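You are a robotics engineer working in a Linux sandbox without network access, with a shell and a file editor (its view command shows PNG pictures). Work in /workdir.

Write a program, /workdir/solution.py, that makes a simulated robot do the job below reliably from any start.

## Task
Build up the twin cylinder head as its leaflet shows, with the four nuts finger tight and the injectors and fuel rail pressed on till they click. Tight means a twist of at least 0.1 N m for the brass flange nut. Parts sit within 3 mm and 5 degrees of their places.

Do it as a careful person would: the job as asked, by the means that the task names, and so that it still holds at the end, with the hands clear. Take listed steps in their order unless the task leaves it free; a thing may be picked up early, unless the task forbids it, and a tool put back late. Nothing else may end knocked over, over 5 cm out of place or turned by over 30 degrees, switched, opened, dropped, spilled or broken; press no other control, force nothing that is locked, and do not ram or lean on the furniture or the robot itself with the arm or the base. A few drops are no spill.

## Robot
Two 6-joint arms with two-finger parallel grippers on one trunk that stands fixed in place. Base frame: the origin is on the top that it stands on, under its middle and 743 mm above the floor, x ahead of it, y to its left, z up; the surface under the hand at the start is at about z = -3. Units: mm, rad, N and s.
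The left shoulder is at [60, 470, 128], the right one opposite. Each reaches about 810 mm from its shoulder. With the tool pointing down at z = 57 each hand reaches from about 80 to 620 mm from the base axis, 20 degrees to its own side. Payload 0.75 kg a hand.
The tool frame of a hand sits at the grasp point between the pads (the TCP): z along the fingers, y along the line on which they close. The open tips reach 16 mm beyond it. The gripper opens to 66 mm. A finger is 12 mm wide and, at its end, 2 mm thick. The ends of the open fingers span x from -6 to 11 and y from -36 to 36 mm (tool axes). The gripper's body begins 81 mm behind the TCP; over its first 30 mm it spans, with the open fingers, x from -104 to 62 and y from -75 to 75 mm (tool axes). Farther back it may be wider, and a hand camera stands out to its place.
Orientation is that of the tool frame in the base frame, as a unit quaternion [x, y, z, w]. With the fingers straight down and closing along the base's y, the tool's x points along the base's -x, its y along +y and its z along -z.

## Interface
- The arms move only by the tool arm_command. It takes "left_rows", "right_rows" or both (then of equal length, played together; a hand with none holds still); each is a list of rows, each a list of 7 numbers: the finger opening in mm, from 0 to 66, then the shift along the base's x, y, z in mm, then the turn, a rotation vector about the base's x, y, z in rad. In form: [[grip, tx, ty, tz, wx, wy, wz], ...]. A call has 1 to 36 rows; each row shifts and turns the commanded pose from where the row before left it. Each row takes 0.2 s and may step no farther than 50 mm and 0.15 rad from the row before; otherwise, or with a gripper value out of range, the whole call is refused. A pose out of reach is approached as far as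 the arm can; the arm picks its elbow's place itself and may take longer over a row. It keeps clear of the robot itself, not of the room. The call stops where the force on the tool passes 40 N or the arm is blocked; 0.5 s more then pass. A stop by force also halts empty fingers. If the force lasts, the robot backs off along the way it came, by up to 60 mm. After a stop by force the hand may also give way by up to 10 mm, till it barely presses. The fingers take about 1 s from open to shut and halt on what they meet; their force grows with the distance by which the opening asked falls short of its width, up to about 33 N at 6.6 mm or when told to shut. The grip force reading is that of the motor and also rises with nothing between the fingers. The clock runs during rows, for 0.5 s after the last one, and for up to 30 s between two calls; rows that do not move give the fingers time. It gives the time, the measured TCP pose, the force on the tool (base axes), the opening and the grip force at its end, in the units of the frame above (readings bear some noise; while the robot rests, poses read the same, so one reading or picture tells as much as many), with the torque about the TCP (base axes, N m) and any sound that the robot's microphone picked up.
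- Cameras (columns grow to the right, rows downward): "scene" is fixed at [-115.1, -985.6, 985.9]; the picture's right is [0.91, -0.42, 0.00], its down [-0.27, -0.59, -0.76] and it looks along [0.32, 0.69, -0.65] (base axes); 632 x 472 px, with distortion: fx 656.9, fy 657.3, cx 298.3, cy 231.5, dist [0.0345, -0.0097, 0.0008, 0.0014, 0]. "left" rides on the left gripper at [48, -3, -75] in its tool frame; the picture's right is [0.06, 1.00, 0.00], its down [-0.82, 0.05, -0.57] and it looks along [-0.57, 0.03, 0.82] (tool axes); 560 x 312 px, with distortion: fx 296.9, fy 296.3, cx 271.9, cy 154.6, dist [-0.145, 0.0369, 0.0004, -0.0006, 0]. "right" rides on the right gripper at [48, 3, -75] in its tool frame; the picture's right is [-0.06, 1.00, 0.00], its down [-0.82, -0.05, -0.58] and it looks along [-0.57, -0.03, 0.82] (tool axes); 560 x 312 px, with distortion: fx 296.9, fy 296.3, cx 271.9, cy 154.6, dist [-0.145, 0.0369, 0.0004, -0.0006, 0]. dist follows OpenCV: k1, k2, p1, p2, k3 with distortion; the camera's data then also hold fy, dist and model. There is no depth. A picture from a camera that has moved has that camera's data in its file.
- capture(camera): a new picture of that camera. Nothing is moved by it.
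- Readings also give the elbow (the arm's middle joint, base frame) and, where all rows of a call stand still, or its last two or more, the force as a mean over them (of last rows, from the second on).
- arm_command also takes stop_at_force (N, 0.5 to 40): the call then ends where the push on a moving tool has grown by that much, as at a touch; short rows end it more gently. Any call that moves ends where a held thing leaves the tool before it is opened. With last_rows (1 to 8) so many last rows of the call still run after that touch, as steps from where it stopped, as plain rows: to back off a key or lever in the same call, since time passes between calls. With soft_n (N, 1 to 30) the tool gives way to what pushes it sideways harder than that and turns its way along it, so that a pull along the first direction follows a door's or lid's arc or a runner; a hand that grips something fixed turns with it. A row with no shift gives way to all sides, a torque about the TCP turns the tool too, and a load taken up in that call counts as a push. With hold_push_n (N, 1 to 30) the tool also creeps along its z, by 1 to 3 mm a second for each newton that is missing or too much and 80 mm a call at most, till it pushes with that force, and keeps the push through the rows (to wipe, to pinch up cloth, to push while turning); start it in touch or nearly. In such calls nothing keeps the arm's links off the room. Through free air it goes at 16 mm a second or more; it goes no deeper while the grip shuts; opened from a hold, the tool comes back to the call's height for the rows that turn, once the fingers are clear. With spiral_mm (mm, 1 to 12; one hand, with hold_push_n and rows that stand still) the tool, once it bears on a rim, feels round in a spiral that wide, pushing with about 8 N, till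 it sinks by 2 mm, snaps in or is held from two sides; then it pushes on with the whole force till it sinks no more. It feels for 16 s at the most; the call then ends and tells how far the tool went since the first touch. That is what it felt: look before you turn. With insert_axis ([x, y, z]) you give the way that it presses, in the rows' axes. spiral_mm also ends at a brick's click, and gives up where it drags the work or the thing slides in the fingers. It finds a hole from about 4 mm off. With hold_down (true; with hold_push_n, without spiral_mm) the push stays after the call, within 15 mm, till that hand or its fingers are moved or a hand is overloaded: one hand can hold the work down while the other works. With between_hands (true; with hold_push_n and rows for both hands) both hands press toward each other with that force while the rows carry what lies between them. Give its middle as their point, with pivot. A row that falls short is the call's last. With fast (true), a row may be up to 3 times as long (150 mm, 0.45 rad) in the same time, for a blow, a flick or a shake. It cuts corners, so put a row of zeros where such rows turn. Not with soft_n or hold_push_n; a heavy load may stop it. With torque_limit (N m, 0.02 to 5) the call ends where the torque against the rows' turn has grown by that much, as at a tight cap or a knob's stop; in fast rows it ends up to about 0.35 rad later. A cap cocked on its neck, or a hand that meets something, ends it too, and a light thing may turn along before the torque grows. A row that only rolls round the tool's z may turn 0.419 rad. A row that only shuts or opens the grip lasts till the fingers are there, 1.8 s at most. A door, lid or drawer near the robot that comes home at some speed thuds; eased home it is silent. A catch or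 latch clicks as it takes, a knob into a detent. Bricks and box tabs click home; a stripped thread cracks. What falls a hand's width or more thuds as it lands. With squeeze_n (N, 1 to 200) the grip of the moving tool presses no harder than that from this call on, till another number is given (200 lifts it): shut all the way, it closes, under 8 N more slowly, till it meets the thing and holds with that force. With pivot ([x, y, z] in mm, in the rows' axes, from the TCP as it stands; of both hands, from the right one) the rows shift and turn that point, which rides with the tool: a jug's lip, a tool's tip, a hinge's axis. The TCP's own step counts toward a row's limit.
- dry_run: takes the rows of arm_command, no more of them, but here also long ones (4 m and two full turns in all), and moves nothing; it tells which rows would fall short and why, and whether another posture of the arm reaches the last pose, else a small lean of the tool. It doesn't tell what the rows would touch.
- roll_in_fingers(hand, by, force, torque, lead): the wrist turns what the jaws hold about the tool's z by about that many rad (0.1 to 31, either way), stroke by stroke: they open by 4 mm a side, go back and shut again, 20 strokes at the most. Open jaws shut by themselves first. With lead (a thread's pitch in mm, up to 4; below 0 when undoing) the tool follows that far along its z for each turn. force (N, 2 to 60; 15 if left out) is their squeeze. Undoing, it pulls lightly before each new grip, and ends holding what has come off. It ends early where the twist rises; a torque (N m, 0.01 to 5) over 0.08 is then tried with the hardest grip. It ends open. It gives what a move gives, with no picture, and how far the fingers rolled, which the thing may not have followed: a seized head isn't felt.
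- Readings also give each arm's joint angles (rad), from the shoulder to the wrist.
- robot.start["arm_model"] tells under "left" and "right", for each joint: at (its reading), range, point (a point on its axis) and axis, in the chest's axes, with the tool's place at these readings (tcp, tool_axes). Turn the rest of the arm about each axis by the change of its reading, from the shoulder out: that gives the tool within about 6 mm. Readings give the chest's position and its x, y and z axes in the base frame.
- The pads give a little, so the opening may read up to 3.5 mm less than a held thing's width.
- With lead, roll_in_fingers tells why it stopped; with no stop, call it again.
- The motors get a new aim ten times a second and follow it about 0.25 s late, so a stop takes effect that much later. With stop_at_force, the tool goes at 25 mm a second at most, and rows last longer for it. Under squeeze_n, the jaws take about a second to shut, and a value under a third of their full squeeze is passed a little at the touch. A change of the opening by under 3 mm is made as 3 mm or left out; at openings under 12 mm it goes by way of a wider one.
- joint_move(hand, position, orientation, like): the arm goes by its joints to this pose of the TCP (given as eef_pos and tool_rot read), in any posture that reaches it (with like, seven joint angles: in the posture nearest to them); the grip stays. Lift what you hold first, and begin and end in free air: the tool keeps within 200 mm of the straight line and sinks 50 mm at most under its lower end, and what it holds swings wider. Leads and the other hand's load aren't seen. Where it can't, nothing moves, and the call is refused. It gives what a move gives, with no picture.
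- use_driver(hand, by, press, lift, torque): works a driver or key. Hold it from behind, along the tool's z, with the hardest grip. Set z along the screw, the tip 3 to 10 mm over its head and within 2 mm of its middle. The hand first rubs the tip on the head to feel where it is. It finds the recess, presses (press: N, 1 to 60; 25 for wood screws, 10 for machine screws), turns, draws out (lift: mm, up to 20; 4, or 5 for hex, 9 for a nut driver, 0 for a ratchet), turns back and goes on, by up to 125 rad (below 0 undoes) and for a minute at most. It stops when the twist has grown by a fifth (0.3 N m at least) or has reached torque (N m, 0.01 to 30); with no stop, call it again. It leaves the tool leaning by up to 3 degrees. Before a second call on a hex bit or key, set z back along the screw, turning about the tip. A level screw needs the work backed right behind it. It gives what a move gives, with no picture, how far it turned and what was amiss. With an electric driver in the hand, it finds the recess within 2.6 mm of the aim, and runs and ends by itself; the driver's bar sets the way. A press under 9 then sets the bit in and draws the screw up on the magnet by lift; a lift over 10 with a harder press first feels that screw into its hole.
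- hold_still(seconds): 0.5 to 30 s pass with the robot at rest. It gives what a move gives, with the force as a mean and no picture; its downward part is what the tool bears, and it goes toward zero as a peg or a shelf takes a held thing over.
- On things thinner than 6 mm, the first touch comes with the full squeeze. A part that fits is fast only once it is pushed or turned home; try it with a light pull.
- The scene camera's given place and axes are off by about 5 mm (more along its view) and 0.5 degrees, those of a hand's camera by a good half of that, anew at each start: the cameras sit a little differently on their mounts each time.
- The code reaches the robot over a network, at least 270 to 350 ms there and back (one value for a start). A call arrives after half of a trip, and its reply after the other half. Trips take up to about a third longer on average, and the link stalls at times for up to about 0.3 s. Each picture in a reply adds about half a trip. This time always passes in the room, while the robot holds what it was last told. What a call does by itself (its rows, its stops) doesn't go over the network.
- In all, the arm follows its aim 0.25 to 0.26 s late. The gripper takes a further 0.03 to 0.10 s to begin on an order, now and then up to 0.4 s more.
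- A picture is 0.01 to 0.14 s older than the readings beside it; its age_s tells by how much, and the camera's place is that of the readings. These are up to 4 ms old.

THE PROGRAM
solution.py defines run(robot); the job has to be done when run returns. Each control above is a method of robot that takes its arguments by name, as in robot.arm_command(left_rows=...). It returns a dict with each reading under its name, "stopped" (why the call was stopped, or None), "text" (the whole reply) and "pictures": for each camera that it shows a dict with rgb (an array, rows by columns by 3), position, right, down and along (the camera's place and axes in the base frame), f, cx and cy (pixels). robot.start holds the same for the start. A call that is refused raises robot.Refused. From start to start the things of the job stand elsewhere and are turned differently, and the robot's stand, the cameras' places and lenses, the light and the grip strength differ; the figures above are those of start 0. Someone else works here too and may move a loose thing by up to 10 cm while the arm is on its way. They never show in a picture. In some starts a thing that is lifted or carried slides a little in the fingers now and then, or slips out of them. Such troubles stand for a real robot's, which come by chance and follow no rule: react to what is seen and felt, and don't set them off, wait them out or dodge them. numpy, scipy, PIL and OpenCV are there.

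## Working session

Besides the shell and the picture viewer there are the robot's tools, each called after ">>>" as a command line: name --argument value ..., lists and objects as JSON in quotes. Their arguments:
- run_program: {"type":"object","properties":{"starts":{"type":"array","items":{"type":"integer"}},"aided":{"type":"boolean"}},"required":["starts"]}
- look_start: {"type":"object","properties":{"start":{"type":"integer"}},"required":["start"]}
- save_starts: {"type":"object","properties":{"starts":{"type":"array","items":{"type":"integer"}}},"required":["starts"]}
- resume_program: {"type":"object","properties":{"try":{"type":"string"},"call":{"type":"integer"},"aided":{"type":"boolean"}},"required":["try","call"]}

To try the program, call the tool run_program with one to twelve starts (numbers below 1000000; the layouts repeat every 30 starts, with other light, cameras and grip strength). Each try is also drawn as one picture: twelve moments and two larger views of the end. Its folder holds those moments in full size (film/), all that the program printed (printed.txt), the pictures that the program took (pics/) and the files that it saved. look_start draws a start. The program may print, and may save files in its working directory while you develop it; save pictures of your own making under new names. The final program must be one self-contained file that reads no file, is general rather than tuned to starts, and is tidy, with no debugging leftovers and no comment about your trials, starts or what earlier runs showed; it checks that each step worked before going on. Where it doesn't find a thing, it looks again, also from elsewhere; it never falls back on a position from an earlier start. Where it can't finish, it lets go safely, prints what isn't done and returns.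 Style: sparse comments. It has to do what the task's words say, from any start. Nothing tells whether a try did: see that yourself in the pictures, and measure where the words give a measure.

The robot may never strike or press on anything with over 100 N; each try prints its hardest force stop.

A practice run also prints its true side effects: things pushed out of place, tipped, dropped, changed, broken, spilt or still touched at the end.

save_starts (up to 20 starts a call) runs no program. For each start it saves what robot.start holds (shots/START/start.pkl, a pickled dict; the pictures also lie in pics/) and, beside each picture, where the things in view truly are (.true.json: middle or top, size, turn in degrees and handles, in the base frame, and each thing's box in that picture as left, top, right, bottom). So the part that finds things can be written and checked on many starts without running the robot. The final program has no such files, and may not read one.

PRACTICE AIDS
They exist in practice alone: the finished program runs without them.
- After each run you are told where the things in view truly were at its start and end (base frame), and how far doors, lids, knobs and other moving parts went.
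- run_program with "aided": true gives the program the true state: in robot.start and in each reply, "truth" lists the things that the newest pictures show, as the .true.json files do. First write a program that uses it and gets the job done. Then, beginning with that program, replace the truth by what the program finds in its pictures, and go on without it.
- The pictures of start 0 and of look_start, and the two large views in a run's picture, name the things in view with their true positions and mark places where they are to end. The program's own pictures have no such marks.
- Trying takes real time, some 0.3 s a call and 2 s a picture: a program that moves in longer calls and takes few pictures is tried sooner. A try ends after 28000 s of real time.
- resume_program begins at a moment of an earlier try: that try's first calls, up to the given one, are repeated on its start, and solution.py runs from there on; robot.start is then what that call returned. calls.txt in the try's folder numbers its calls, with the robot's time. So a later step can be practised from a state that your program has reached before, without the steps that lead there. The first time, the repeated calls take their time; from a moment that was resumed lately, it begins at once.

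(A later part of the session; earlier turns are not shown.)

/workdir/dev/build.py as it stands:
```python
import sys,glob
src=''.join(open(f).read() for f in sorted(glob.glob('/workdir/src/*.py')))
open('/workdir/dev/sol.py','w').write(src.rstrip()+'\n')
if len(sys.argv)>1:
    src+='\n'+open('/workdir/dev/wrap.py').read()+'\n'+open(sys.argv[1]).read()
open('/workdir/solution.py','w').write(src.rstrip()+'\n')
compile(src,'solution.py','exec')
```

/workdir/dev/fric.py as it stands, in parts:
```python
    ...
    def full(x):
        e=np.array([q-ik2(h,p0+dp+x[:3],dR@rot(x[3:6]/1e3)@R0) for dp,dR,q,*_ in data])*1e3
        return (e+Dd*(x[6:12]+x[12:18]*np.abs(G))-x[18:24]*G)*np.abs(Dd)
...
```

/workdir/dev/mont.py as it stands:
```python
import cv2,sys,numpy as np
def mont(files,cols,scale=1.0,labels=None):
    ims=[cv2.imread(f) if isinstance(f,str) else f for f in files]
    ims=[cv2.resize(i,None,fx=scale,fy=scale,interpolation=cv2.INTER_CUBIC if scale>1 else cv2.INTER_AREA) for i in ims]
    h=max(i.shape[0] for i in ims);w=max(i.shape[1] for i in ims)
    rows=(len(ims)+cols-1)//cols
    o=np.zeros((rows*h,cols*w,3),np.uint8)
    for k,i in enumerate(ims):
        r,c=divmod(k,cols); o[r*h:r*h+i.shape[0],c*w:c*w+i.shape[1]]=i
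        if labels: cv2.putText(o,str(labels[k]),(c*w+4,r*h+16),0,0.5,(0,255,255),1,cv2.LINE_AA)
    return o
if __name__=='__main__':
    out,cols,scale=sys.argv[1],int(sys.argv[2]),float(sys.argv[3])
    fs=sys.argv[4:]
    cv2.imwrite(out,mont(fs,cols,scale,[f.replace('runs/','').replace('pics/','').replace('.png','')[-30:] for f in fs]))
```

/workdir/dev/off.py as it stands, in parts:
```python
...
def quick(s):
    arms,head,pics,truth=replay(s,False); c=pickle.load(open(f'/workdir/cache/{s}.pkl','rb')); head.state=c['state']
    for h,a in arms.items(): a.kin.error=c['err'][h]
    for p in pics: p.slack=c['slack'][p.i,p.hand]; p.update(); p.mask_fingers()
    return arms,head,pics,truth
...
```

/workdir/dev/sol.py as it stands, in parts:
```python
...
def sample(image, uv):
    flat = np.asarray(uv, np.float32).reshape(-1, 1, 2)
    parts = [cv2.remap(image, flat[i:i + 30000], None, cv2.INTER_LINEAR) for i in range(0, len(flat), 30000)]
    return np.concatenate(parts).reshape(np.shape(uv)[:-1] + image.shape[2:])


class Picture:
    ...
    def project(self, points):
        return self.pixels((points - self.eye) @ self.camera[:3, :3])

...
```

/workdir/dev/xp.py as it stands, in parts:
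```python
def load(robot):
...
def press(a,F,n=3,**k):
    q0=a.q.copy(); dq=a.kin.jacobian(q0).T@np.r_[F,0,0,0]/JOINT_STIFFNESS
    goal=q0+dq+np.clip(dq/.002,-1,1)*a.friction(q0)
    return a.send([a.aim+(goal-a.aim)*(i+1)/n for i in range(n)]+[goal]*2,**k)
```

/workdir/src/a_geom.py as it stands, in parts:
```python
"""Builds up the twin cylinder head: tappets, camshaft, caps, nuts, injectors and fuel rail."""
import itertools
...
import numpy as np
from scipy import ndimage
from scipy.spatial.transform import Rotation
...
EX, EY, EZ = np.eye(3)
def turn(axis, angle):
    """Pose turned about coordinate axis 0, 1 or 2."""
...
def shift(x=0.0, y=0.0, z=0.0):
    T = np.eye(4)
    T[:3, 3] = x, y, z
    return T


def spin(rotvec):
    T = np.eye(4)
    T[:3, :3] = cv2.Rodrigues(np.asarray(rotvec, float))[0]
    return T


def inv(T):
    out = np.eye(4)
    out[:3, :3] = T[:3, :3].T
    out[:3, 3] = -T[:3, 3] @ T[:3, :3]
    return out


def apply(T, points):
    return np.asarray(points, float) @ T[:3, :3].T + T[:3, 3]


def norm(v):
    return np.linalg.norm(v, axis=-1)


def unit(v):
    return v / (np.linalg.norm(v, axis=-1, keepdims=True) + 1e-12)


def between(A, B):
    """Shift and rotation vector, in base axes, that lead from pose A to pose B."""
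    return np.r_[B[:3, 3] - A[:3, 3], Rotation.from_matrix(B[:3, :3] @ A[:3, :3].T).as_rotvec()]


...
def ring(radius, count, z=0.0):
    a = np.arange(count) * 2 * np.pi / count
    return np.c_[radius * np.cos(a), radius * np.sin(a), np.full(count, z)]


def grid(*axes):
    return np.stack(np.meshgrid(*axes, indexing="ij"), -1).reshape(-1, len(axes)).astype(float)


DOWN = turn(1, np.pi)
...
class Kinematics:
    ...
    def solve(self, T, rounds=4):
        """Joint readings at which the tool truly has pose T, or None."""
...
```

```bash
cd /workdir && f(){ sed -E "s/ r=[0-9]+//; s/ M \[[^]]*, ([^,]*)\]/ Mz \1/; s/, 'stopped in.*//; s/; the commanded pose is now the measured one//; s/  +/ /g; s/\| [a-z]+ head/|/" $1 | cut -c1-190; }; f runs/018_start1/dev.txt | sed -n '3,7p;17,200p'; echo; f runs/018_start23/dev.txt | sed -n '3,8p;17,44p'
```

```text
[8 t=15] at tcp [ 49.9 227.7 -28.5] F [0.3, -0.9, 2.4] Mz 0.02] gap 55.1 0.0 | [ 36.5 227.3 -38. ] tool [13.3 -0.3 9.4 yaw 173.0 tilt 0
[10 t=16] shut tcp [ 48.8 225.1 -30.6] F [0.24, -1.76, 0.99] Mz -0.03] gap 30.6 28.7 | [ 35.5 227.2 -38. ] tool [13.3 2.1 7.3 yaw 173.0 tilt 3
[12 t=19] lifted tcp [ 47.4 229.3 12.4] F [-0.5, 0.0, -9.2] Mz -0.02] gap 29.9 29.0 | [ 33.9 232. 6. ] tool [13.4 2.7 6.6 yaw 173.0 tilt 14
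[13 t=22] ! arm_command {'stopped': 'stopped in row 6 (left hand): the held thing left the tool', 'heard': 'thud'
[16 t=28] above tcp [ -0. 23.8 108.4] F [0.7, -1.9, 2.6] Mz 0.01] gap 0.0 22.3 | [ 43.6 227.2 -35. ] tool [-204. -42.1 143. yaw 173.0 tilt 135
[38 t=65] shut tcp [ -31. -305.8 -56.2] F [0.05, -0.67, 2.25] Mz 0.02] gap 16.0 29.2 | [ -31.8 -308.5 -66. ] tool [2.8 0.4 9.8 yaw -16.0 tilt 2
[40 t=68] lifted tcp [ -30.5 -303.9 -6.7] F [-0.2, 0.3, -3.9] Mz 0.02] gap 15.6 28.9 | [ -32. -306.5 -16. ] tool [2.8 1.2 9.2 yaw -16.0 tilt 2
[44 t=76] above tcp [ 1.6 -88.8 106.7] F [-4.8, -6.8, -2.9] Mz -0.02] gap 15.6 28.8 | [ -4.3 -87.3 97. ] tool [6. 1.5 9.6 yaw -97.0 tilt 2
[47 t=80] hover tcp [ 2.7 -87.1 79.2] F [0.2, 1.9, 2.4] Mz -0.01] gap 15.6 28.9 | [ -3.6 -85.2 69. ] tool [ 6.3 1.9 10.2 yaw -97.0 tilt 2
[48 t=82] z26 tcp [ 2.6 -87.4 72.3] F [1.3, 1.7, 2.6] Mz -0.01] gap 15.6 29.2 | [ -3.6 -85.2 62. ] tool [ 6.2 2.2 10.3 yaw -97.0 tilt 2
[49 t=84] z23 tcp [ 3.8 -86.9 68.8] F [0.6, 0.8, 1.2] Mz 0.0] gap 15.6 29.3 | [ -1.6 -85. 59. ] tool [5.4 1.9 9.8 yaw -97.0 tilt 2
[50 t=85] z20 tcp [ 3.8 -87.2 65.2] F [5.2, 8.3, 0.2] Mz 0.01] gap 15.6 28.6 | [ -1.6 -85. 55. ] tool [ 5.4 2.3 10.2 yaw -97.0 tilt 2
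[51 t=87] z15 tcp [ 3.7 -87.5 61.1] F [4.4, 6.0, 0.6] Mz 0.0] gap 15.6 29.6 | [ -1.5 -86. 51. ] tool [ 5.2 1.6 10. yaw -97.0 tilt 2
[52 t=88] z10 tcp [ 3.5 -87.9 56.3] F [4.1, 7.8, 1.0] Mz 0.0] gap 15.6 29.1 | [ -2.5 -86.1 46. ] tool [ 5.9 1.9 10.2 yaw -97.0 tilt 2
[53 t=90] z5 tcp [ 4.1 -87.4 51.7] F [1.2, 1.6, 0.9] Mz -0.01] gap 15.6 29.4 | [ -1.5 -86. 42. ] tool [5.6 1.5 9.6 yaw -97.0 tilt 2
[54 t=91] z0 tcp [ 3.9 -87.8 46.2] F [1.1, 1.5, 1.5] Mz 0.01] gap 15.6 28.6 | [ -1.5 -86. 36. ] tool [ 5.4 1.8 10.2 yaw -97.0 tilt 2
[55 t=93] z-3 tcp [ 4.1 -87.3 45.1] F [0.8, 1.2, 12.4] Mz 0.0] gap 16.0 29.3 | [ -1.5 -86. 35. ] tool [ 5.6 1.4 10.1 yaw -97.0 tilt 1
[57 t=96] open tcp [ 3.9 -87.7 44.5] F [0.37, 0.46, 1.34] Mz 0.01] gap 29.9 0.1 | [ -1.5 -86. 35. ] tool [5.4 1.8 9.5 yaw -97.0 tilt 0
[59 t=98] away tcp [ 3.3 -87.3 111.3] F [-5.4, -7.3, -2.9] Mz -0.01] gap 29.9 0.1 | [ -1.5 -86. 35. ] tool [ 4.6 1.3 76.3 yaw -97.0 tilt 0
[70 t=116] at tcp [ -55.5 -240.9 -55.1] F [-1.8, -2.6, 1.1] Mz 0.01] gap 32.6 0.1 | [ -55.5 -241. -69. ] tool [ 0.1 -0. 13.9 yaw -65.0 tilt 0
[72 t=117] shut tcp [ -55.4 -240.8 -55.8] F [-2.37, -2.46, 1.77] Mz -0.01] gap 11.6 28.7 | [ -56.6 -240.1 -69. ] tool [-0. 1.4 13.2 yaw -65.0 tilt 0
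[74 t=120] lifted tcp [ -54.8 -240.2 -5.8] F [-0.8, -0.7, -3.0] Mz 0.0] gap 11.6 28.9 | [ -56.6 -240.1 -20. ] tool [ 0.7 1.6 14.1 yaw -65.0 tilt 0
[80 t=133] hover tcp [-21.1 -87.1 74.4] F [2.7, 6.4, 0.9] Mz -0.02] gap 11.6 29.4 | [-21.8 -84.5 60. ] tool [ 1. -2.6 14.3 yaw 90.0 tilt 0
[81 t=135] z0 tcp [-21.9 -87.6 70.6] F [4.5, 8.9, 1.1] Mz 0.01] gap 11.2 28.5 | [-23.7 -85.7 57. ] tool [-0.3 -2.5 13.5 yaw 90.0 tilt 0
[82 t=137] z-2 tcp [-21.4 -87.8 70.6] F [0.1, 3.0, 12.7] Mz 0.03] gap 11.2 28.8 | [-23.7 -85.7 57. ] tool [-0.5 -3. 13.5 yaw 90.0 tilt 0
[83 t=140] fwd 2.611 tcp [-21.5 -87.9 69.4] F [-0.2, 0.0, 2.2] Mz 0.02] gap 11.2 28.8 | [-23.7 -85.7 56. ] tool [ 2.4 -2. 13.4 yaw 150.0 tilt 0
[87 t=148] shut tcp [-22.4 -88.7 68.7] F [-2.74, -5.31, -0.69] Mz 0.04] gap 11.6 28.8 | [-23.7 -85.7 56. ] tool [ 0.9 -3.2 12.6 yaw 151.0 tilt 0
[88 t=151] fwd 2.608 tcp [-21. -89.4 67.7] F [0.6, 0.3, 10.0] Mz 0.04] gap 11.6 28.9 | [-23.7 -85.7 55. ] tool [ 4.1 -2.1 12.6 yaw -150.0 tilt 0
[92 t=159] shut tcp [-21.3 -87.6 70.1] F [3.2, 5.82, 0.94] Mz 0.03] gap 11.2 28.8 | [-23.7 -85.7 55. ] tool [-0.8 -2.8 15. yaw -150.0 tilt 0
[93 t=162] fwd 2.615 tcp [-21.7 -87.5 69.5] F [3.2, 7.5, -8.6] Mz 0.07] gap 11.2 29.0 | [-23.7 -85.7 54. ] tool [ 1.8 -1.7 15.4 yaw -90.0 tilt 0
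[97 t=170] shut tcp [-21.8 -87.7 68.6] F [-2.45, -4.5, 0.06] Mz -0.02] gap 11.2 28.7 | [-23.7 -85.7 54. ] tool [-0.3 -2.6 14.5 yaw -90.0 tilt 0
[98 t=173] fwd 2.616 tcp [-21.7 -87.5 68.2] F [-4.6, -6.3, -0.1] Mz 0.04] gap 11.2 28.6 | [-23.7 -85.7 53. ] tool [ 2. -1.7 15.1 yaw -31.0 tilt 0
[102 t=181] shut tcp [-20.8 -87.8 67. ] F [-1.09, -0.47, 0.36] Mz -0.02] gap 11.2 29.2 | [-23.7 -85.7 53. ] tool [-1.1 -3.4 13.9 yaw -31.0 tilt 0
[103 t=185] fwd 2.613 tcp [-21.8 -87. 66.4] F [0.0, 1.6, 0.0] Mz -0.02] gap 11.2 28.7 | [-23.7 -85.7 52. ] tool [ 1.5 -1.8 14.3 yaw 29.0 tilt 0
[107 t=192] shut tcp [-20. -86.9 68.5] F [-1.76, -2.77, -0.43] Mz 0.04] gap 11.2 29.0 | [-23.7 -85.7 52. ] tool [-2.3 -3.1 16.4 yaw 30.0 tilt 0
[108 t=196] fwd 2.618 tcp [-22.2 -85.6 67.6] F [-1.4, 0.1, 0.6] Mz 0.01] gap 11.2 29.5 | [-23.7 -85.7 51. ] tool [-0.1 -1.6 16.5 yaw 90.0 tilt 0
[112 t=203] shut tcp [-21.4 -87.7 64.5] F [1.17, 1.76, 2.84] Mz -0.02] gap 11.2 29.0 | [-23.7 -85.7 51. ] tool [-0.6 -3. 13.5 yaw 90.0 tilt 0
[113 t=207] fwd 2.62 tcp [-21.4 -87.7 62.7] F [-0.3, -2.0, 0.2] Mz 0.03] gap 11.2 29.1 | [-23.7 -85.7 50. ] tool [ 2.1 -2.1 12.7 yaw 149.0 tilt 0
[117 t=215] shut tcp [-20. -86.9 66.1] F [0.85, 2.39, -0.89] Mz 0.02] gap 11.2 29.2 | [-23.7 -85.7 50. ] tool [-2.3 -3.1 16. yaw 150.0 tilt 0
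[118 t=217] ! arm_command {'stopped': 'stopped in row 7 (right hand): the torque grew by the amount asked'
[118 t=217] fwd -0.806 tcp [-19.4 -93. 65.9] F [-3.0, -10.3, 7.2] Mz -0.14] gap 9.9 29.2 | [-23.7 -85.7 50. ] tool [-8.6 1.2 15.7 yaw 57.0 tilt 0
[120 t=219] more -0.812 -0.786 tcp [-19.1 -93.9 65.3] F [-4.97, -11.99, 4.61] Mz -0.08] gap 9.2 29.2 | [-23.7 -85.7 50. ] tool [-9.4 1. 15.1 yaw 58.0 tilt 0
[122 t=222] more -0.785 -0.766 tcp [-19. -94.8 65.3] F [-5.68, -12.98, 2.99] Mz -0.09] gap 8.5 29.3 | [-23.7 -85.7 50. ] tool [-10.3 1. 15.1 yaw 58.0 tilt 0
[124 t=224] more -0.773 -0.746 tcp [-19.2 -95.1 65.3] F [-5.16, -13.86, 5.58] Mz -0.05] gap 7.1 28.7 | [-23.7 -85.7 50. ] tool [-10.6 0.8 15.1 yaw 59.0 tilt 0
[127 t=228] away tcp [-18.6 -87.5 104.7] F [0.6, -0.6, -3.3] Mz 0.02] gap 24.1 0.1 | [-23.7 -85.7 50. ] tool [-2. 5.4 54.7 yaw 59.0 tilt 0
[135 t=243] at tcp [ 13.7 -256.8 -55. ] F [0.3, 0.9, 2.3] Mz -0.01] gap 33.0 0.1 | [ 14.1 -257.3 -69. ] tool [-0.1 -0.8 13.9 yaw 27.0 tilt 0
[137 t=244] shut tcp [ 13.3 -257.3 -56.8] F [0.03, 0.31, 1.68] Mz -0.02] gap 11.2 29.0 | [ 12.9 -255.5 -69. ] tool [-0.7 1.7 12.1 yaw 27.0 tilt 0
[139 t=247] lifted tcp [ 13.1 -258.1 -7.1] F [0.2, -0.5, -4.2] Mz -0.04] gap 11.2 29.1 | [ 13. -256.5 -19. ] tool [-0.9 1.4 11.9 yaw 27.0 tilt 1
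[145 t=261] hover tcp [ 21.6 -87.8 75.5] F [0.2, 0.4, 1.5] Mz 0.01] gap 11.2 29.2 | [ 18.7 -86.4 63. ] tool [-1.6 -2.7 12.4 yaw -154.0 tilt 0
[146 t=263] z0 tcp [ 21.7 -87.5 72.5] F [4.1, 7.1, 1.1] Mz 0.0] gap 11.2 29.2 | [ 18.6 -85.4 60. ] tool [-1.5 -3.4 12.4 yaw -154.0 tilt 0
[147 t=265] z-2 tcp [ 22.2 -87.3 71. ] F [2.5, 6.5, 1.6] Mz 0.01] gap 11.6 29.0 | [ 19.7 -86.3 59. ] tool [-1.6 -2.2 11.9 yaw -154.0 tilt 0
[148 t=268] fwd 2.618 tcp [ 21.7 -87.3 68.2] F [2.9, 5.1, -6.8] Mz 0.04] gap 11.2 29.0 | [ 19.6 -85.3 56. ] tool [ 2. -2.1 12.2 yaw -95.0 tilt 0
[151 t=275] shut tcp [ 21.3 -88.2 68.7] F [0.53, 1.52, -0.21] Mz 0.03] gap 11.2 28.6 | [ 19.6 -85.3 56. ] tool [ 0. -3.4 12.7 yaw -95.0 tilt 0
[152 t=278] fwd 2.618 tcp [ 21.4 -88.1 68.1] F [1.0, 3.5, 0.0] Mz -0.01] gap 11.2 29.2 | [ 19.6 -85.3 55. ] tool [ 2.8 -1.7 13.1 yaw -35.0 tilt 0
[155 t=284] shut tcp [ 21.6 -87.6 67.5] F [3.27, 4.81, 1.19] Mz -0.04] gap 11.2 28.9 | [ 19.6 -85.3 55. ] tool [-0.6 -2.9 12.5 yaw -35.0 tilt 0
[156 t=288] fwd 2.621 tcp [ 21.5 -87.8 66.6] F [3.5, 4.5, -0.5] Mz 0.02] gap 11.2 29.0 | [ 19.6 -85.3 54. ] tool [ 2.5 -1.8 12.6 yaw 26.0 tilt 0
[159 t=294] shut tcp [ 21.3 -88.2 66. ] F [0.34, 0.32, -0.61] Mz 0.04] gap 11.2 28.8 | [ 19.6 -85.3 54. ] tool [-0. -3.3 12. yaw 24.0 tilt 0
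[160 t=298] fwd 2.63 tcp [ 21.3 -88.2 65.4] F [-1.5, -1.2, -7.8] Mz 0.01] gap 11.2 28.8 | [ 19.6 -85.3 53. ] tool [ 2.9 -1.6 12.4 yaw 85.0 tilt 0
[163 t=304] shut tcp [ 21.6 -87.7 65.4] F [3.0, 4.93, 0.66] Mz 0.01] gap 11.2 29.3 | [ 19.6 -85.3 53. ] tool [-0.5 -3. 12.4 yaw 84.0 tilt 0
[164 t=308] fwd 2.623 tcp [ 21.5 -87.4 64.6] F [2.6, 4.3, -1.0] Mz 0.01] gap 11.2 28.6 | [ 19.6 -85.3 52. ] tool [ 2.1 -1.8 12.6 yaw 145.0 tilt 0
[167 t=314] shut tcp [ 21.6 -87.5 64.6] F [1.99, 2.45, 0.52] Mz -0.04] gap 11.2 29.3 | [ 19.6 -85.3 52. ] tool [-0.7 -2.9 12.5 yaw 141.0 tilt 0
[168 t=318] fwd 2.628 tcp [ 21.7 -87.4 63.4] F [4.7, 4.4, -1.2] Mz -0.01] gap 11.2 29.3 | [ 19.6 -85.3 51. ] tool [ 2.1 -2.1 12.4 yaw -156.0 tilt 0
[171 t=324] shut tcp [ 21.5 -87.8 62.8] F [0.78, 0.68, -0.41] Mz -0.01] gap 11.2 28.9 | [ 19.6 -85.3 51. ] tool [-0.4 -3.1 11.8 yaw -156.0 tilt 0
[172 t=327] fwd 2.628 tcp [ 21.4 -88. 61.9] F [1.9, 2.0, -4.8] Mz 0.05] gap 11.2 29.4 | [ 19.6 -85.3 50. ] tool [ 2.7 -1.7 11.9 yaw -95.0 tilt 0
[175 t=334] shut tcp [ 21.6 -87.6 61.9] F [3.23, 5.41, 1.59] Mz -0.03] gap 11.2 29.1 | [ 19.6 -85.3 50. ] tool [-0.6 -3. 11.9 yaw -96.0 tilt 0
[176 t=336] ! arm_command {'stopped': 'stopped in row 7 (right hand): the torque grew by the amount asked'
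[176 t=336] fwd -0.682 tcp [ 22.2 -90.5 61.3] F [0.0, -2.2, 0.5] Mz -0.01] gap 11.6 29.5 | [ 19.6 -85.3 50. ] tool [-5.6 1.6 11.2 yaw 161.0 tilt 0
[178 t=339] more -0.682 -0.662 tcp [ 22.6 -90.7 61.3] F [-4.1, -7.58, 0.05] Mz 0.14] gap 11.2 29.6 | [ 19.6 -85.3 50. ] tool [-6. 2. 11.2 yaw 161.0 tilt 0
[180 t=341] more -0.665 -0.642 tcp [ 22.6 -90.7 61.3] F [-0.85, -1.95, 4.46] Mz 0.12] gap 11.6 29.2 | [ 19.6 -85.3 50. ] tool [-5.9 2.1 11.2 yaw 160.0 tilt 0
[182 t=343] more -0.644 -0.622 tcp [ 22.6 -90.9 61. ] F [-2.44, -5.17, 4.83] Mz 0.19] gap 11.6 29.2 | [ 19.6 -85.3 50. ] tool [-6.1 2.1 10.9 yaw 160.0 tilt 0
[185 t=347] away tcp [ 22.6 -86.8 103.2] F [-1.3, -0.9, -3.3] Mz 0.0] gap 24.5 0.0 | [ 19.6 -85.3 50. ] tool [-0.8 3.6 53.1 yaw 160.0 tilt 0
[185 t=347] end cpu 1.39

[10 t=16] at tcp [-32.6 179.7 -43.1] F [-2.9, 2.4, -0.3] Mz -0.03] gap 55.1 0.2 | [-25.1 181.6 -51.3] tool [-7.7 0.2 8.2 yaw 14.0 tilt 8
[12 t=17] shut tcp [-31.8 179.4 -42.7] F [-2.98, 1.09, 1.05] Mz -0.04] gap 33.3 33.0 | [-25.1 178.6 -51.3] tool [-6.3 -2.2 8.7 yaw 14.0 tilt 12
[14 t=20] lifted tcp [-33.3 182.5 2.2] F [0.3, -0.6, -8.4] Mz -0.01] gap 32.2 33.0 | [-25.1 181.6 -5.3] tool [-7.9 -2.8 7.4 yaw 18.0 tilt 22
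[17 t=29] ! arm_command {'stopped': 'stopped in row 5 (left hand): the held thing left the tool'
[18 t=29] above tcp [ -3.6 13.5 114. ] F [2.2, -2.7, 2.2] Mz 0.0] gap 0.0 25.7 | [205.9 19.2 -54.3] tool [ 11.5 210.9 166.3 yaw -89.0 tilt 174
[22 t=33] hover tcp [-0.6 18.2 78.1] F [-0.5, 1.0, 0.5] Mz 0.04] gap 0.0 25.6 | [205.9 19.2 -54.3] tool [ 0.9 206.6 132.4 yaw -89.0 tilt 174
[44 t=66] shut tcp [ -53.5 -218.6 -55.9] F [-2.16, -3.0, 0.05] Mz 0.03] gap 15.9 33.2 | [ -55.8 -221.8 -66.3] tool [ 2.8 -2.7 10.5 yaw 103.0 tilt 3
[46 t=69] lifted tcp [ -53.5 -219.4 -7.3] F [-0.7, 0.5, -3.8] Mz -0.01] gap 15.9 32.6 | [ -55.8 -221.8 -17.3] tool [ 2.7 -1.8 10.1 yaw 103.0 tilt 2
[50 t=76] above tcp [ 1.8 -88.6 107.2] F [-4.9, -7.7, -3.5] Mz 0.04] gap 15.9 33.0 | [ 0.7 -91.9 96.7] tool [ 1.1 -3.3 10.5 yaw 91.0 tilt 3
[54 t=80] hover tcp [ 3.4 -87.4 79. ] F [4.9, 7.6, 1.5] Mz 0.0] gap 15.9 32.7 | [ 2.7 -90.9 67.7] tool [ 0.7 -3.5 11.3 yaw 91.0 tilt 2
[55 t=82] z26 tcp [ 3.2 -87.6 71.2] F [5.1, 7.4, 1.7] Mz -0.01] gap 15.9 32.7 | [ 2.7 -90.9 60.7] tool [ 0.5 -3.3 10.5 yaw 91.0 tilt 2
[56 t=83] z23 tcp [ 3.2 -87.7 71.9] F [5.3, 7.2, 2.5] Mz -0.05] gap 15.9 32.6 | [ 2.7 -90.9 60.7] tool [ 0.5 -3.3 11.2 yaw 91.0 tilt 3
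[57 t=84] z20 tcp [ 3.4 -87.8 70.3] F [0.1, -0.3, 11.0] Mz 0.05] gap 15.9 33.0 | [ 2.7 -90.9 60.7] tool [ 0.7 -3.2 9.6 yaw 91.0 tilt 1
[58 t=86] z15 tcp [ 3.3 -87.5 70.2] F [2.2, 4.6, 16.8] Mz 0.02] gap 15.9 33.1 | [ 2.7 -90.9 60.7] tool [ 0.6 -3.5 9.5 yaw 91.0 tilt 0
[59 t=87] z10 tcp [ 3.3 -87.6 70.1] F [1.0, 2.0, 19.4] Mz 0.01] gap 15.9 32.7 | [ 2.7 -90.9 60.7] tool [ 0.6 -3.5 9.4 yaw 91.0 tilt 0
[60 t=89] z5 tcp [ 3.6 -87. 69.2] F [0.6, -1.4, 16.6] Mz 0.07] gap 15.5 33.4 | [ 2.7 -90.9 60.7] tool [ 1.1 -4.2 8.4 yaw 90.0 tilt 0
[61 t=90] z0 tcp [ 3.8 -86.7 65. ] F [-1.2, -3.7, 15.7] Mz 0.11] gap 14.1 32.7 | [ 2.7 -89.9 60.7] tool [ 1.1 -3.4 4.2 yaw 90.0 tilt 2
[62 t=92] z-3 tcp [ 3.9 -86.5 64.4] F [-2.5, -3.8, 16.7] Mz 0.06] gap 14.1 33.3 | [ 2.7 -89.9 60.7] tool [ 1.2 -3.5 3.6 yaw 90.0 tilt 2
[64 t=93] open tcp [ 2. -87.4 45.1] F [0.02, -0.17, 5.34] Mz -0.03] gap 30.0 0.0 | [ -1.2 -86.9 53.7] tool [ 3.2 0.5 -8.6 yaw 91.0 tilt 41
[66 t=95] away tcp [ 1.5 -88.6 111.7] F [-4.6, -7.7, -3.1] Mz 0.02] gap 30.0 0.2 | [ -1.3 -92.9 34.7] tool [ 2.6 -3.9 77.1 yaw 90.0 tilt 0
[74 t=108] at tcp [ -38.1 -294.1 -56. ] F [-1.0, -0.4, 1.9] Mz -0.03] gap 32.9 0.1 | [ -38.2 -294.2 -69.3] tool [ 0.1 -0. 13.4 yaw -157.0 tilt 0
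[76 t=110] shut tcp [ -38.4 -294.2 -57. ] F [-0.21, 0.27, 2.7] Mz -0.04] gap 11.1 33.0 | [ -38.2 -295.2 -69.3] tool [ 0. -1.1 12.3 yaw -156.0 tilt 0
[78 t=112] lifted tcp [ -37.5 -294.1 -7.4] F [0.7, -1.0, -2.2] Mz 0.05] gap 11.1 33.3 | [ -36.2 -295.2 -19.3] tool [-0.7 -1.6 11.9 yaw -156.0 tilt 0
[85 t=127] hover tcp [-21.2 -87.9 76.7] F [2.7, 5.2, -0.8] Mz 0.0] gap 11.1 33.1 | [-26.3 -94.4 63.7] tool [-7.6 3.2 13.1 yaw 31.0 tilt 1
[86 t=128] z0 tcp [-21.2 -87.9 73.1] F [3.8, 7.4, 1.3] Mz -0.05] gap 11.1 33.0 | [-26.3 -94.4 60.7] tool [-7.6 3.2 12.5 yaw 31.0 tilt 1
[87 t=130] z-2 tcp [-21.5 -88.4 72. ] F [4.0, 7.2, 1.5] Mz 0.01] gap 11.1 32.9 | [-26.3 -94.4 58.7] tool [-7.1 3. 13.4 yaw 31.0 tilt 1
[88 t=133] fwd 2.62 tcp [-21.2 -88.2 72.4] F [3.4, 3.9, -0.4] Mz -0.02] gap 11.1 33.3 | [-22.4 -96.5 60.7] tool [-8.4 -1.2 11.7 yaw 92.0 tilt 1
[89 t=136] ! arm_command {'heard': 'thud'}
[92 t=141] shut tcp [-20.2 -87.4 73.5] F [-3.37, -6.56, -2.38] Mz 0.02] gap 0.0 25.0 | [ -53.2 -140.9 -69.3] tool [-55.4 31.4 142.5 yaw 68.0 tilt 0
[93 t=145] fwd 2.615 tcp [-20.3 -87.4 70.5] F [1.4, 2.5, 1.0] Mz -0.02] gap 0.0 24.8 | [ -53.2 -140.9 -69.3] tool [-53.8 -33.9 139.5 yaw 68.0 tilt 0
[97 t=152] shut tcp [-21.7 -88.7 68.7] F [-0.1, -0.01, 0.65] Mz -0.02] gap 0.0 25.4 | [ -53.2 -140.9 -69.3] tool [-52.4 30.2 138.3 yaw 68.0 tilt 0
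[98 t=155] fwd 2.618 tcp [-22. -88.4 66.8] F [-1.7, -0.6, 0.4] Mz 0.04] gap 0.0 25.0 | [ -53.2 -140.9 -69.3] tool [-52.4 -30.8 136.3 yaw 68.0 tilt 0
[102 t=162] shut tcp [-22.2 -86.8 69.9] F [-2.35, -4.45, -1.06] Mz 0.0] gap 0.0 25.6 | [ -53.2 -140.9 -69.3] tool [-53.4 33.1 139. yaw 68.0 tilt 0
[103 t=166] fwd 2.62 tcp [-20.6 -85.1 69.5] F [-0.4, 1.1, 0.5] Mz -0.01] gap 0.0 25.7 | [ -53.2 -140.9 -69.3] tool [-57.6 -32.9 138. yaw 68.0 tilt 0
```

```bash
cd /workdir
cat > /tmp/a.py <<'E'
import sys; sys.path.insert(0,'dev')
from off import *
def get(run,i,box,sc):
    L=pickle.load(open(f'runs/{run}/log.pkl','rb')); im=cv2.imdecode(list(L[i][2]['pictures'].values())[0]['rgb'],1)
    im=im[box[1]:box[3],box[0]:box[2]]; im=(255*(im/255)**.7).astype(np.uint8); return cv2.resize(im,None,fx=sc,fy=sc,interpolation=cv2.INTER_CUBIC)
B=(150,0,410,312)
ims=[get('018_start1',8,B,1.7),get('018_start1',10,B,1.7),get('018_start1',12,B,1.7),get('018_start23',14,B,1.7),get('018_start17',17,B,1.7),get('018_start17',48,B,1.7),get('018_start17',133,B,1.7),get('018_start17',34,B,1.7)] if 0 else None
L=pickle.load(open('runs/018_start1/log.pkl','rb')); i0=[i for i in range(1,10) if L[i][0]=='capture'][0]
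ims=[get('018_start1',i0,B,1.7),get('018_start1',10,B,1.7),get('018_start1',12,B,1.7),get('018_start23',14,B,1.7),get('018_start17',17,B,1.7),get('018_start17',48,B,1.7),get('018_start17',133,B,1.7),get('018_start17',34,B,1.7)]
cv2.imwrite('v/a.jpg',mont(ims,4,1))
E
python3 /tmp/a.py
```

```text
(no output)
```

View /workdir/v/a.jpg

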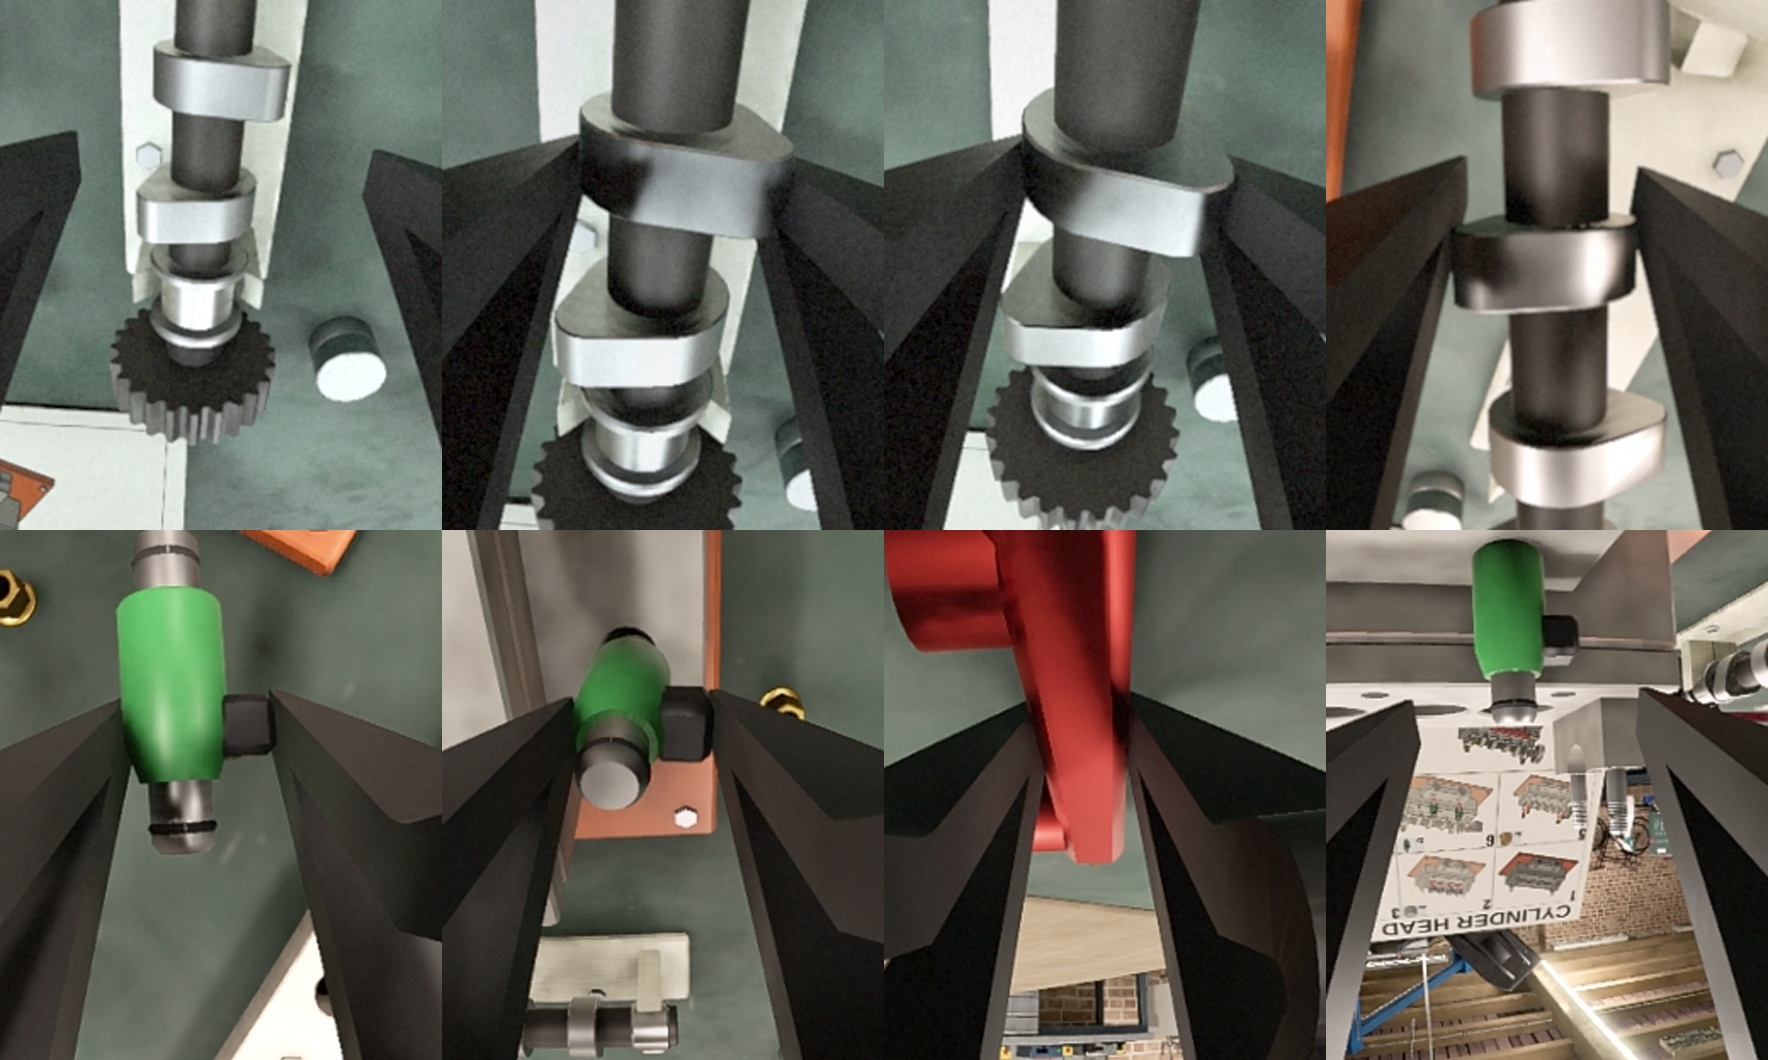

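```bash
cd /workdir && sed -i 's/^from scipy import ndimage/from scipy.spatial import ConvexHull/' src/a_geom.py && cat > src/d_shape.py <<'E'
# ---------------------------------------------------------------- shapes, and fitting them to pictures

STEEL, DARK, BRASS, GREEN, RED = range(5)


def lathe(*profile, sides=24):
    """Corners of a body of revolution about z, from (radius, height) pairs."""
    return np.vstack([ring(radius, sides, z) for radius, z in profile])


class Shape:
    """Convex solids and rims of holes, sampled along their edges and over their faces."""

    def __init__(self, size, solids, rims=(), spacing=2.0):
        hulls = [ConvexHull(points * size) for points, _ in solids]
        self.planes = [np.unique(h.equations.round(4), axis=0) for h in hulls]
        self.solids = [h.points[h.vertices] for h in hulls]
        self.corners = np.vstack(self.solids)
        self.middle = (self.corners.min(0) + self.corners.max(0)) / 2
        self.radius = norm(self.corners - self.middle).max()
        edges, faces, random = [], [], np.random.default_rng(0)
        for number, (hull, (_, tone)) in enumerate(zip(hulls, solids)):
            normals, own = hull.equations[:, :3], []
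            for i, k in itertools.product(range(len(normals)), range(3)):
                other = hull.neighbors[i, k]
                if i < other and normals[i] @ normals[other] < 0.9999:
                    a, b = hull.points[np.delete(hull.simplices[i], k)]
                    count = int(norm(b - a) / spacing) + 1
                    own += [(a + (b - a) * (n + .5) / count, (b - a) / count, normals[i], normals[other])
                            for n in range(count)]
            own = np.array(own)
            edges.append(own[self.outside(own[:, 0], number)])
            a, b, c = hull.points[hull.simplices].transpose(1, 0, 2)
            area = np.cumsum(norm(np.cross(b - a, c - a)) / 2)
            which = np.searchsorted(area, np.arange(0, area[-1], 2 * spacing ** 2))
            points = np.einsum("nk,knd->nd", random.dirichlet([1, 1, 1], len(which)), np.array([a, b, c])[:, which])
            faces.append(np.c_[points, normals[which], np.full(len(which), tone)][self.outside(points, number)])
        faces = np.vstack(faces)
        for T, radius in rims:
            points = apply(T, ring(radius, 20)) * size
            normal = np.tile(T[:3, 2], (20, 1))
            edges.append(np.stack([points, (np.roll(points, -1, 0) - np.roll(points, 1, 0)) / 2, normal, normal], 1))
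            if radius < 10:
                faces = faces[norm(faces[:, :3] - T[:3, 3] * size) > radius * size]
        self.edges, self.faces = np.vstack(edges), faces
        bend = (self.edges[:, 2] * self.edges[:, 3]).sum(1)
        self.sharp = (bend < 0.6) | (bend > 0.9999)

    def outside(self, points, number):
        return np.all([(points @ p[:, :3].T + p[:, 3]).max(1) > (0.02 if n != number else -1)
                       for n, p in enumerate(self.planes)], axis=0)

    def unhidden(self, points, eye):
        free = np.ones(len(points), bool)
        for planes in self.planes:
            near = points @ planes[:, :3].T + planes[:, 3] + 0.1
            rate = (eye - points) @ planes[:, :3].T
            crossing = -near / (rate + 1e-9)
            free &= np.where(rate < 0, crossing, 0).max(1) > np.where(rate < 0, 1, crossing).min(1)
        return free

    def seen_edges(self, picture, pose):
        """Points and steps along the edges that a picture would show."""
        eye = apply(inv(pose), picture.eye)
        front = np.einsum("nkd,nd->nk", self.edges[:, 2:], eye - self.edges[:, 0]) > 0
        edges = self.edges[(front[:, 0] != front[:, 1]) | (front[:, 0] & self.sharp)]
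        edges = edges[self.unhidden(edges[:, 0], eye)]
        return edges[:, 0], edges[:, 1]

    def seen_faces(self, picture, pose):
        eye = apply(inv(pose), picture.eye)
        facing = (unit(eye - self.faces[:, :3]) * self.faces[:, 3:6]).sum(1)
        faces, facing = self.faces[facing > 0.3], facing[facing > 0.3]
        free = self.unhidden(faces[:, :3], eye)
        return faces[free], facing[free]


def trace(picture, pose, points, steps):
    """Pixels, normals and lengths of edge pieces."""
    uv = picture.project(apply(pose, points))
    along = picture.project(apply(pose, points + 0.1 * steps)) - uv
    return uv, unit(along)[:, ::-1] * [1, -1], 10 * norm(along)


def edge_offsets(picture, uv, normals, reach):
    """Distance and contrast of the likeliest edge along each normal."""
    offsets = np.arange(-reach - 1, reach + 1.01, 0.5)
    at = uv[:, None] + normals[:, None] * offsets[:, None]
    side = (normals[:, ::-1] * [1, -1])[:, None]
    values = sum(sample(picture.smooth, at + s * side) for s in (-1, 0, 1)) / 3
    slope = norm(values[:, 2:] - values[:, :-2]) / (values.mean((1, 2))[:, None] + 40)
    offsets = offsets[1:-1]
    peak = np.pad((slope[:, 1:-1] >= slope[:, :-2]) & (slope[:, 1:-1] > slope[:, 2:]), ((0, 0), (1, 1)))
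    peak &= sample(picture.clear, at[:, 1:-1]) > 0.99
    merit = peak * slope / (slope + 0.15) * np.exp(-(offsets / reach) ** 2)
    rows, best = np.arange(len(uv)), np.clip(merit.argmax(1), 1, len(offsets) - 2)
    a, b, c = (slope[rows, best + i] for i in (-1, 0, 1))
    return offsets[best] + 0.25 * np.clip((c - a) / (2 * b - a - c + 1e-9), -1, 1), b * peak[rows, best]


def refine(shape, pictures, pose, spread, axes=np.eye(3), reaches=(5, 4, 3, 2, 2)):
    """Move a pose till the shape's edges lie on the pictures'; spread is what may be off, in the given axes."""
    freedom = np.kron(np.eye(2), axes) * spread
    total = np.zeros(6)
    for reach in reaches:
        middle = apply(pose, shape.middle)
        rows, misses, weights = [], [], []
        for picture in pictures:
            points, steps = shape.seen_edges(picture, pose)
            uv, normals, lengths = trace(picture, pose, points, steps)
            miss, contrast = edge_offsets(picture, uv, normals, reach)
            points = apply(pose, points)
            slope = np.stack([((picture.project(points + 0.01 * e) - uv) * normals).sum(1) for e in np.eye(3)], 1) * 100
            rows.append(np.c_[slope, np.cross(points - middle, slope)] @ freedom)
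            misses.append(miss)
            weight = lengths * np.minimum(contrast / 0.15, 1) ** 2
            weights.append(weight / (10 + weight.sum() / 20))
        rows, misses, weights = np.vstack(rows), np.concatenate(misses), np.concatenate(weights)
        step = np.zeros(6)
        for width in (0.8 * reach, 0.5 * reach, 0.35 * reach):
            weighted = rows.T * weights / (1 + ((misses - rows @ step) / width) ** 2) ** 2
            step = np.linalg.solve(weighted @ rows + np.eye(6), weighted @ misses - total)
        total += step
        step = freedom @ step
        pose = shift(*(middle + step[:3])) @ spin(step[3:]) @ shift(*-middle) @ pose
    return pose


E
cat > dev/shapes.py <<'E'
from off import *
ALONG=turn(1,np.pi/2)
def tappet(k,r=16.1,h=26.1,c=.8,s=12.7):
    return Shape(k,[(lathe((r,0),(r,h-c/2)),STEEL)],[(shift(z=h),s)],2.5)
def nut(k,f=8.5,fh=1.8,r=7.5,h=13,b=4):
    return Shape(k,[(lathe((f,0),(f,fh)),BRASS),(lathe((r,fh),(r,h),sides=6),BRASS)],[(shift(z=h),b),(DOWN,b)],1.2)
def cap(k,r=9.1,d=23,h=19.1,b=4.4,e=23.2):
    end=lathe((r,0),(r,h))
    return Shape(k,[(np.vstack([end+d*EX,end-d*EX]),STEEL)],[(shift(x,0,h),b) for x in(-e,e)],2.5)
def injector(k,r=10.6,z0=13.5,z1=43,z2=51.5,r2=8.75,s=6.6,L=66.3,c0=35,c1=47,cx=19,cy=5.5):
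    return Shape(k,[(lathe((r-1,z0),(r,z0+2),(r,z1),(r2,z2)),GREEN),(lathe((s-1.2,0),(s,2),(s,L-2),(s-1.2,L)),STEEL),(grid([5,cx],[-cy,cy],[c0,c1]),DARK)],[],2.5)
def rail(k,L=63,w=8,h=8,c=2.5,cr=11,cz=-20,ct=-4,d=40,br=6.5,bl=70.3):
    return Shape(k,[(np.vstack([grid([-L,L],[-w,w],[c-h,h-c]),grid([-L,L],[c-w,w-c],[-h,h])]),RED),(apply(ALONG,lathe((br,-bl),(br,bl),sides=6)),BRASS)]+[(lathe((cr,cz),(cr,ct))+x*EX,RED) for x in(-d,d)],[(shift(x,0,cz)@DOWN,7.3) for x in(-d,d)],3.5)
def camshaft(k,r=10,b=15,n=6,nd=17,w=7,a1=45,a2=-60,a3=70,a4=-50,x1=58.7,x2=21,j=12,g0=-140.5,g1=-126,gr=30.5,c0=-110,c1=-105,c2=-83,c3=-78,cr=15.5,e0=83,e1=108,e2=116.5):
    rod=lambda r,a,b:apply(ALONG,lathe((r,a),(r,b)))
    S=[(rod(r,g1,e2),DARK),(rod(gr,g0,g1),DARK),(rod(cr,c0,c1),STEEL),(rod(j,c1,c2),STEEL),(rod(cr,c2,c3),STEEL),(rod(j,e0,e1),STEEL)]
    for x,a in zip((-x1,-x2,x2,x1),(a1,a2,a3,a4)): S.append((apply(turn(0,-np.radians(a)),np.vstack([rod(b,x-w,x+w),rod(n,x-w,x+w)+nd*EZ])),STEEL))
    return Shape(k,S,[],4)
def frame(x,z,p):
    T=shift(*p); T[:3,:3]=np.array([x,np.cross(z,x),z]).T; return T
def true_pose(t,k,bench):
    n=t['name']; y=np.radians(t['yaw']); c=np.r_[t['centre'][:2],bench]
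    if 'tappet' in n or 'nut' in n: return shift(*c)@turn(2,y)
    if 'cap' in n: return shift(*c)@turn(2,y+np.pi/2)
    if 'injector' in n:
        u=turn(2,y-np.pi/2)[:3,0]; return frame(np.cross(EZ,u),u,c+10.6*k*EZ)@shift(-4.3*k,0,-33.15*k)
    if 'rail' in n: return shift(*c)@shift(z=9*k)@turn(2,y)@turn(0,np.radians(97))@shift(z=6*k)
    return shift(*t['centre'])@turn(2,y)@turn(1,.08 if t['centre'][2]-bench<32*k else 0)@shift(12*k)
def draw(p,shape,poses,size=400,pad=12):
    uv=p.project(apply(poses[-1],shape.corners)); lo=np.clip(uv.min(0)-pad,0,[550,300]).astype(int); hi=np.clip(uv.max(0)+pad,lo+8,[560,312]).astype(int)
    sc=size/max(hi-lo); im=cv2.resize(np.ascontiguousarray(p.rgb[lo[1]:hi[1],lo[0]:hi[0],::-1]),None,fx=sc,fy=sc,interpolation=cv2.INTER_CUBIC); im=(255*(im/255)**.7).astype(np.uint8)
    for T,col in zip(poses[::-1],[(255,255,0),(255,0,255)]):
        for u in (p.project(apply(T,shape.seen_edges(p,T)[0]))-lo+.5)*sc-.5: cv2.circle(im,tuple(np.clip(u,-999,9999).round().astype(int).tolist()),1 if size>250 else 0,col,-1)
    return im
MAKE=dict(tappet=tappet,nut=nut,cap=cap,injector=injector,rail=rail,camshaft=camshaft)
def kind(t): return t['name'].split()[-1]
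def samples():
    if not os.path.exists('/tmp/samples.pkl'):
        out=[]
        for s in range(30):
            arms,head,pics,truth=quick(s)
            for p in pics:
                if p.tag in('far','near'):
                    t=p.info['thing']; c=[x for x in p.truth if x['name']==t['name'] and norm(np.subtract(x['centre'],t['centre']))<4]
                    if c: p.grey=None; out.append((s,p,c[0],head.size,head.bench-.5))
        pickle.dump(out,open('/tmp/samples.pkl','wb'))
    return pickle.load(open('/tmp/samples.pkl','rb'))
E
python3 dev/build.py; cat > /tmp/a.py <<'E'
import sys,time; sys.path.insert(0,'dev')
from shapes import *
S=samples(); ims=[]
for name in MAKE:
    sel=[x for x in S if kind(x[2])==name and x[1].tag=='near']; print(name,len(sel))
    for s,p,t,k,b in sel[:4]:
        t0=time.time(); sh=MAKE[name](k); t1=time.time(); T=true_pose(t,k,b); F=refine(sh,[p],T,[5,5,.7,.1 if name=='camshaft' else .01,.01,.05],T[:3,:3],(9,7,5,4,3,2,2))
        print(s,between(T,F),round(t1-t0,2),round(time.time()-t1,2)); ims.append(draw(p,sh,[F],330))
cv2.imwrite('v/a.jpg',mont(ims,6,1))
E
python3 /tmp/a.py
```

```text
tappet 29
0 [ 2.15 -0.19  0.02  0.   -0.    0.  ] 0.0 0.01
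1 [ 2.38 -1.65  0.03  0.    0.    0.  ] 0.0 0.01
2 [-1.2  -2.32 -0.12  0.    0.   -0.  ] 0.0 0.01
3 [ 1.14  1.05 -0.09 -0.    0.    0.  ] 0.0 0.01
nut 26
0 [-1.28 -0.52 -0.02 -0.    0.    0.  ] 0.0 0.01
1 [ 1.69 -2.02 -0.04  0.   -0.    0.  ] 0.0 0.01
2 [-3.53  0.69 -0.01  0.   -0.   -0.  ] 0.0 0.01
3 [ 2.19  1.2  -0.01  0.   -0.    0.  ] 0.0 0.01
cap 20
0 [-2.61 -0.69 -0.25 -0.    0.   -0.  ] 0.0 0.01
1 [ 1.41 -1.54 -0.17 -0.    0.   -0.  ] 0.0 0.01
3 [ 3.18  1.27 -0.31 -0.   -0.   -0.  ] 0.0 0.01
4 [ 0.01  1.26 -0.11 -0.    0.   -0.  ] 0.0 0.01
injector 19
0 [-1.41  0.72 -2.72  0.    0.01 -0.  ] 0.01 0.01
1 [-0.25 -1.55 -1.03  0.   -0.    0.  ] 0.01 0.01
2 [ 0.02 -0.42  3.5   0.   -0.   -0.  ] 0.01 0.01
4 [-1.08 -0.86 -4.29  0.   -0.    0.  ] 0.01 0.01
rail 15
1 [ 1.63  0.04 -2.24  0.    0.01  0.  ] 0.01 0.01
3 [ 1.31  1.89 -2.39  0.   -0.   -0.01] 0.01 0.01
5 [ 0.66  1.24  0.63 -0.02  0.    0.  ] 0.01 0.01
6 [ 0.85 -0.05  0.25 -0.    0.    0.  ] 0.01 0.01
camshaft 19
0 [-5.01 -0.75 -0.31 -0.   -0.   -0.  ] 0.02 0.02
1 [-3.57 -2.22 -0.06  0.02  0.    0.01] 0.02 0.02
6 [-0.91 -3.42 -0.19 -0.01 -0.01 -0.01] 0.03 0.02
8 [-3.96  0.14 -0.01  0.01  0.    0.02] 0.02 0.02
```

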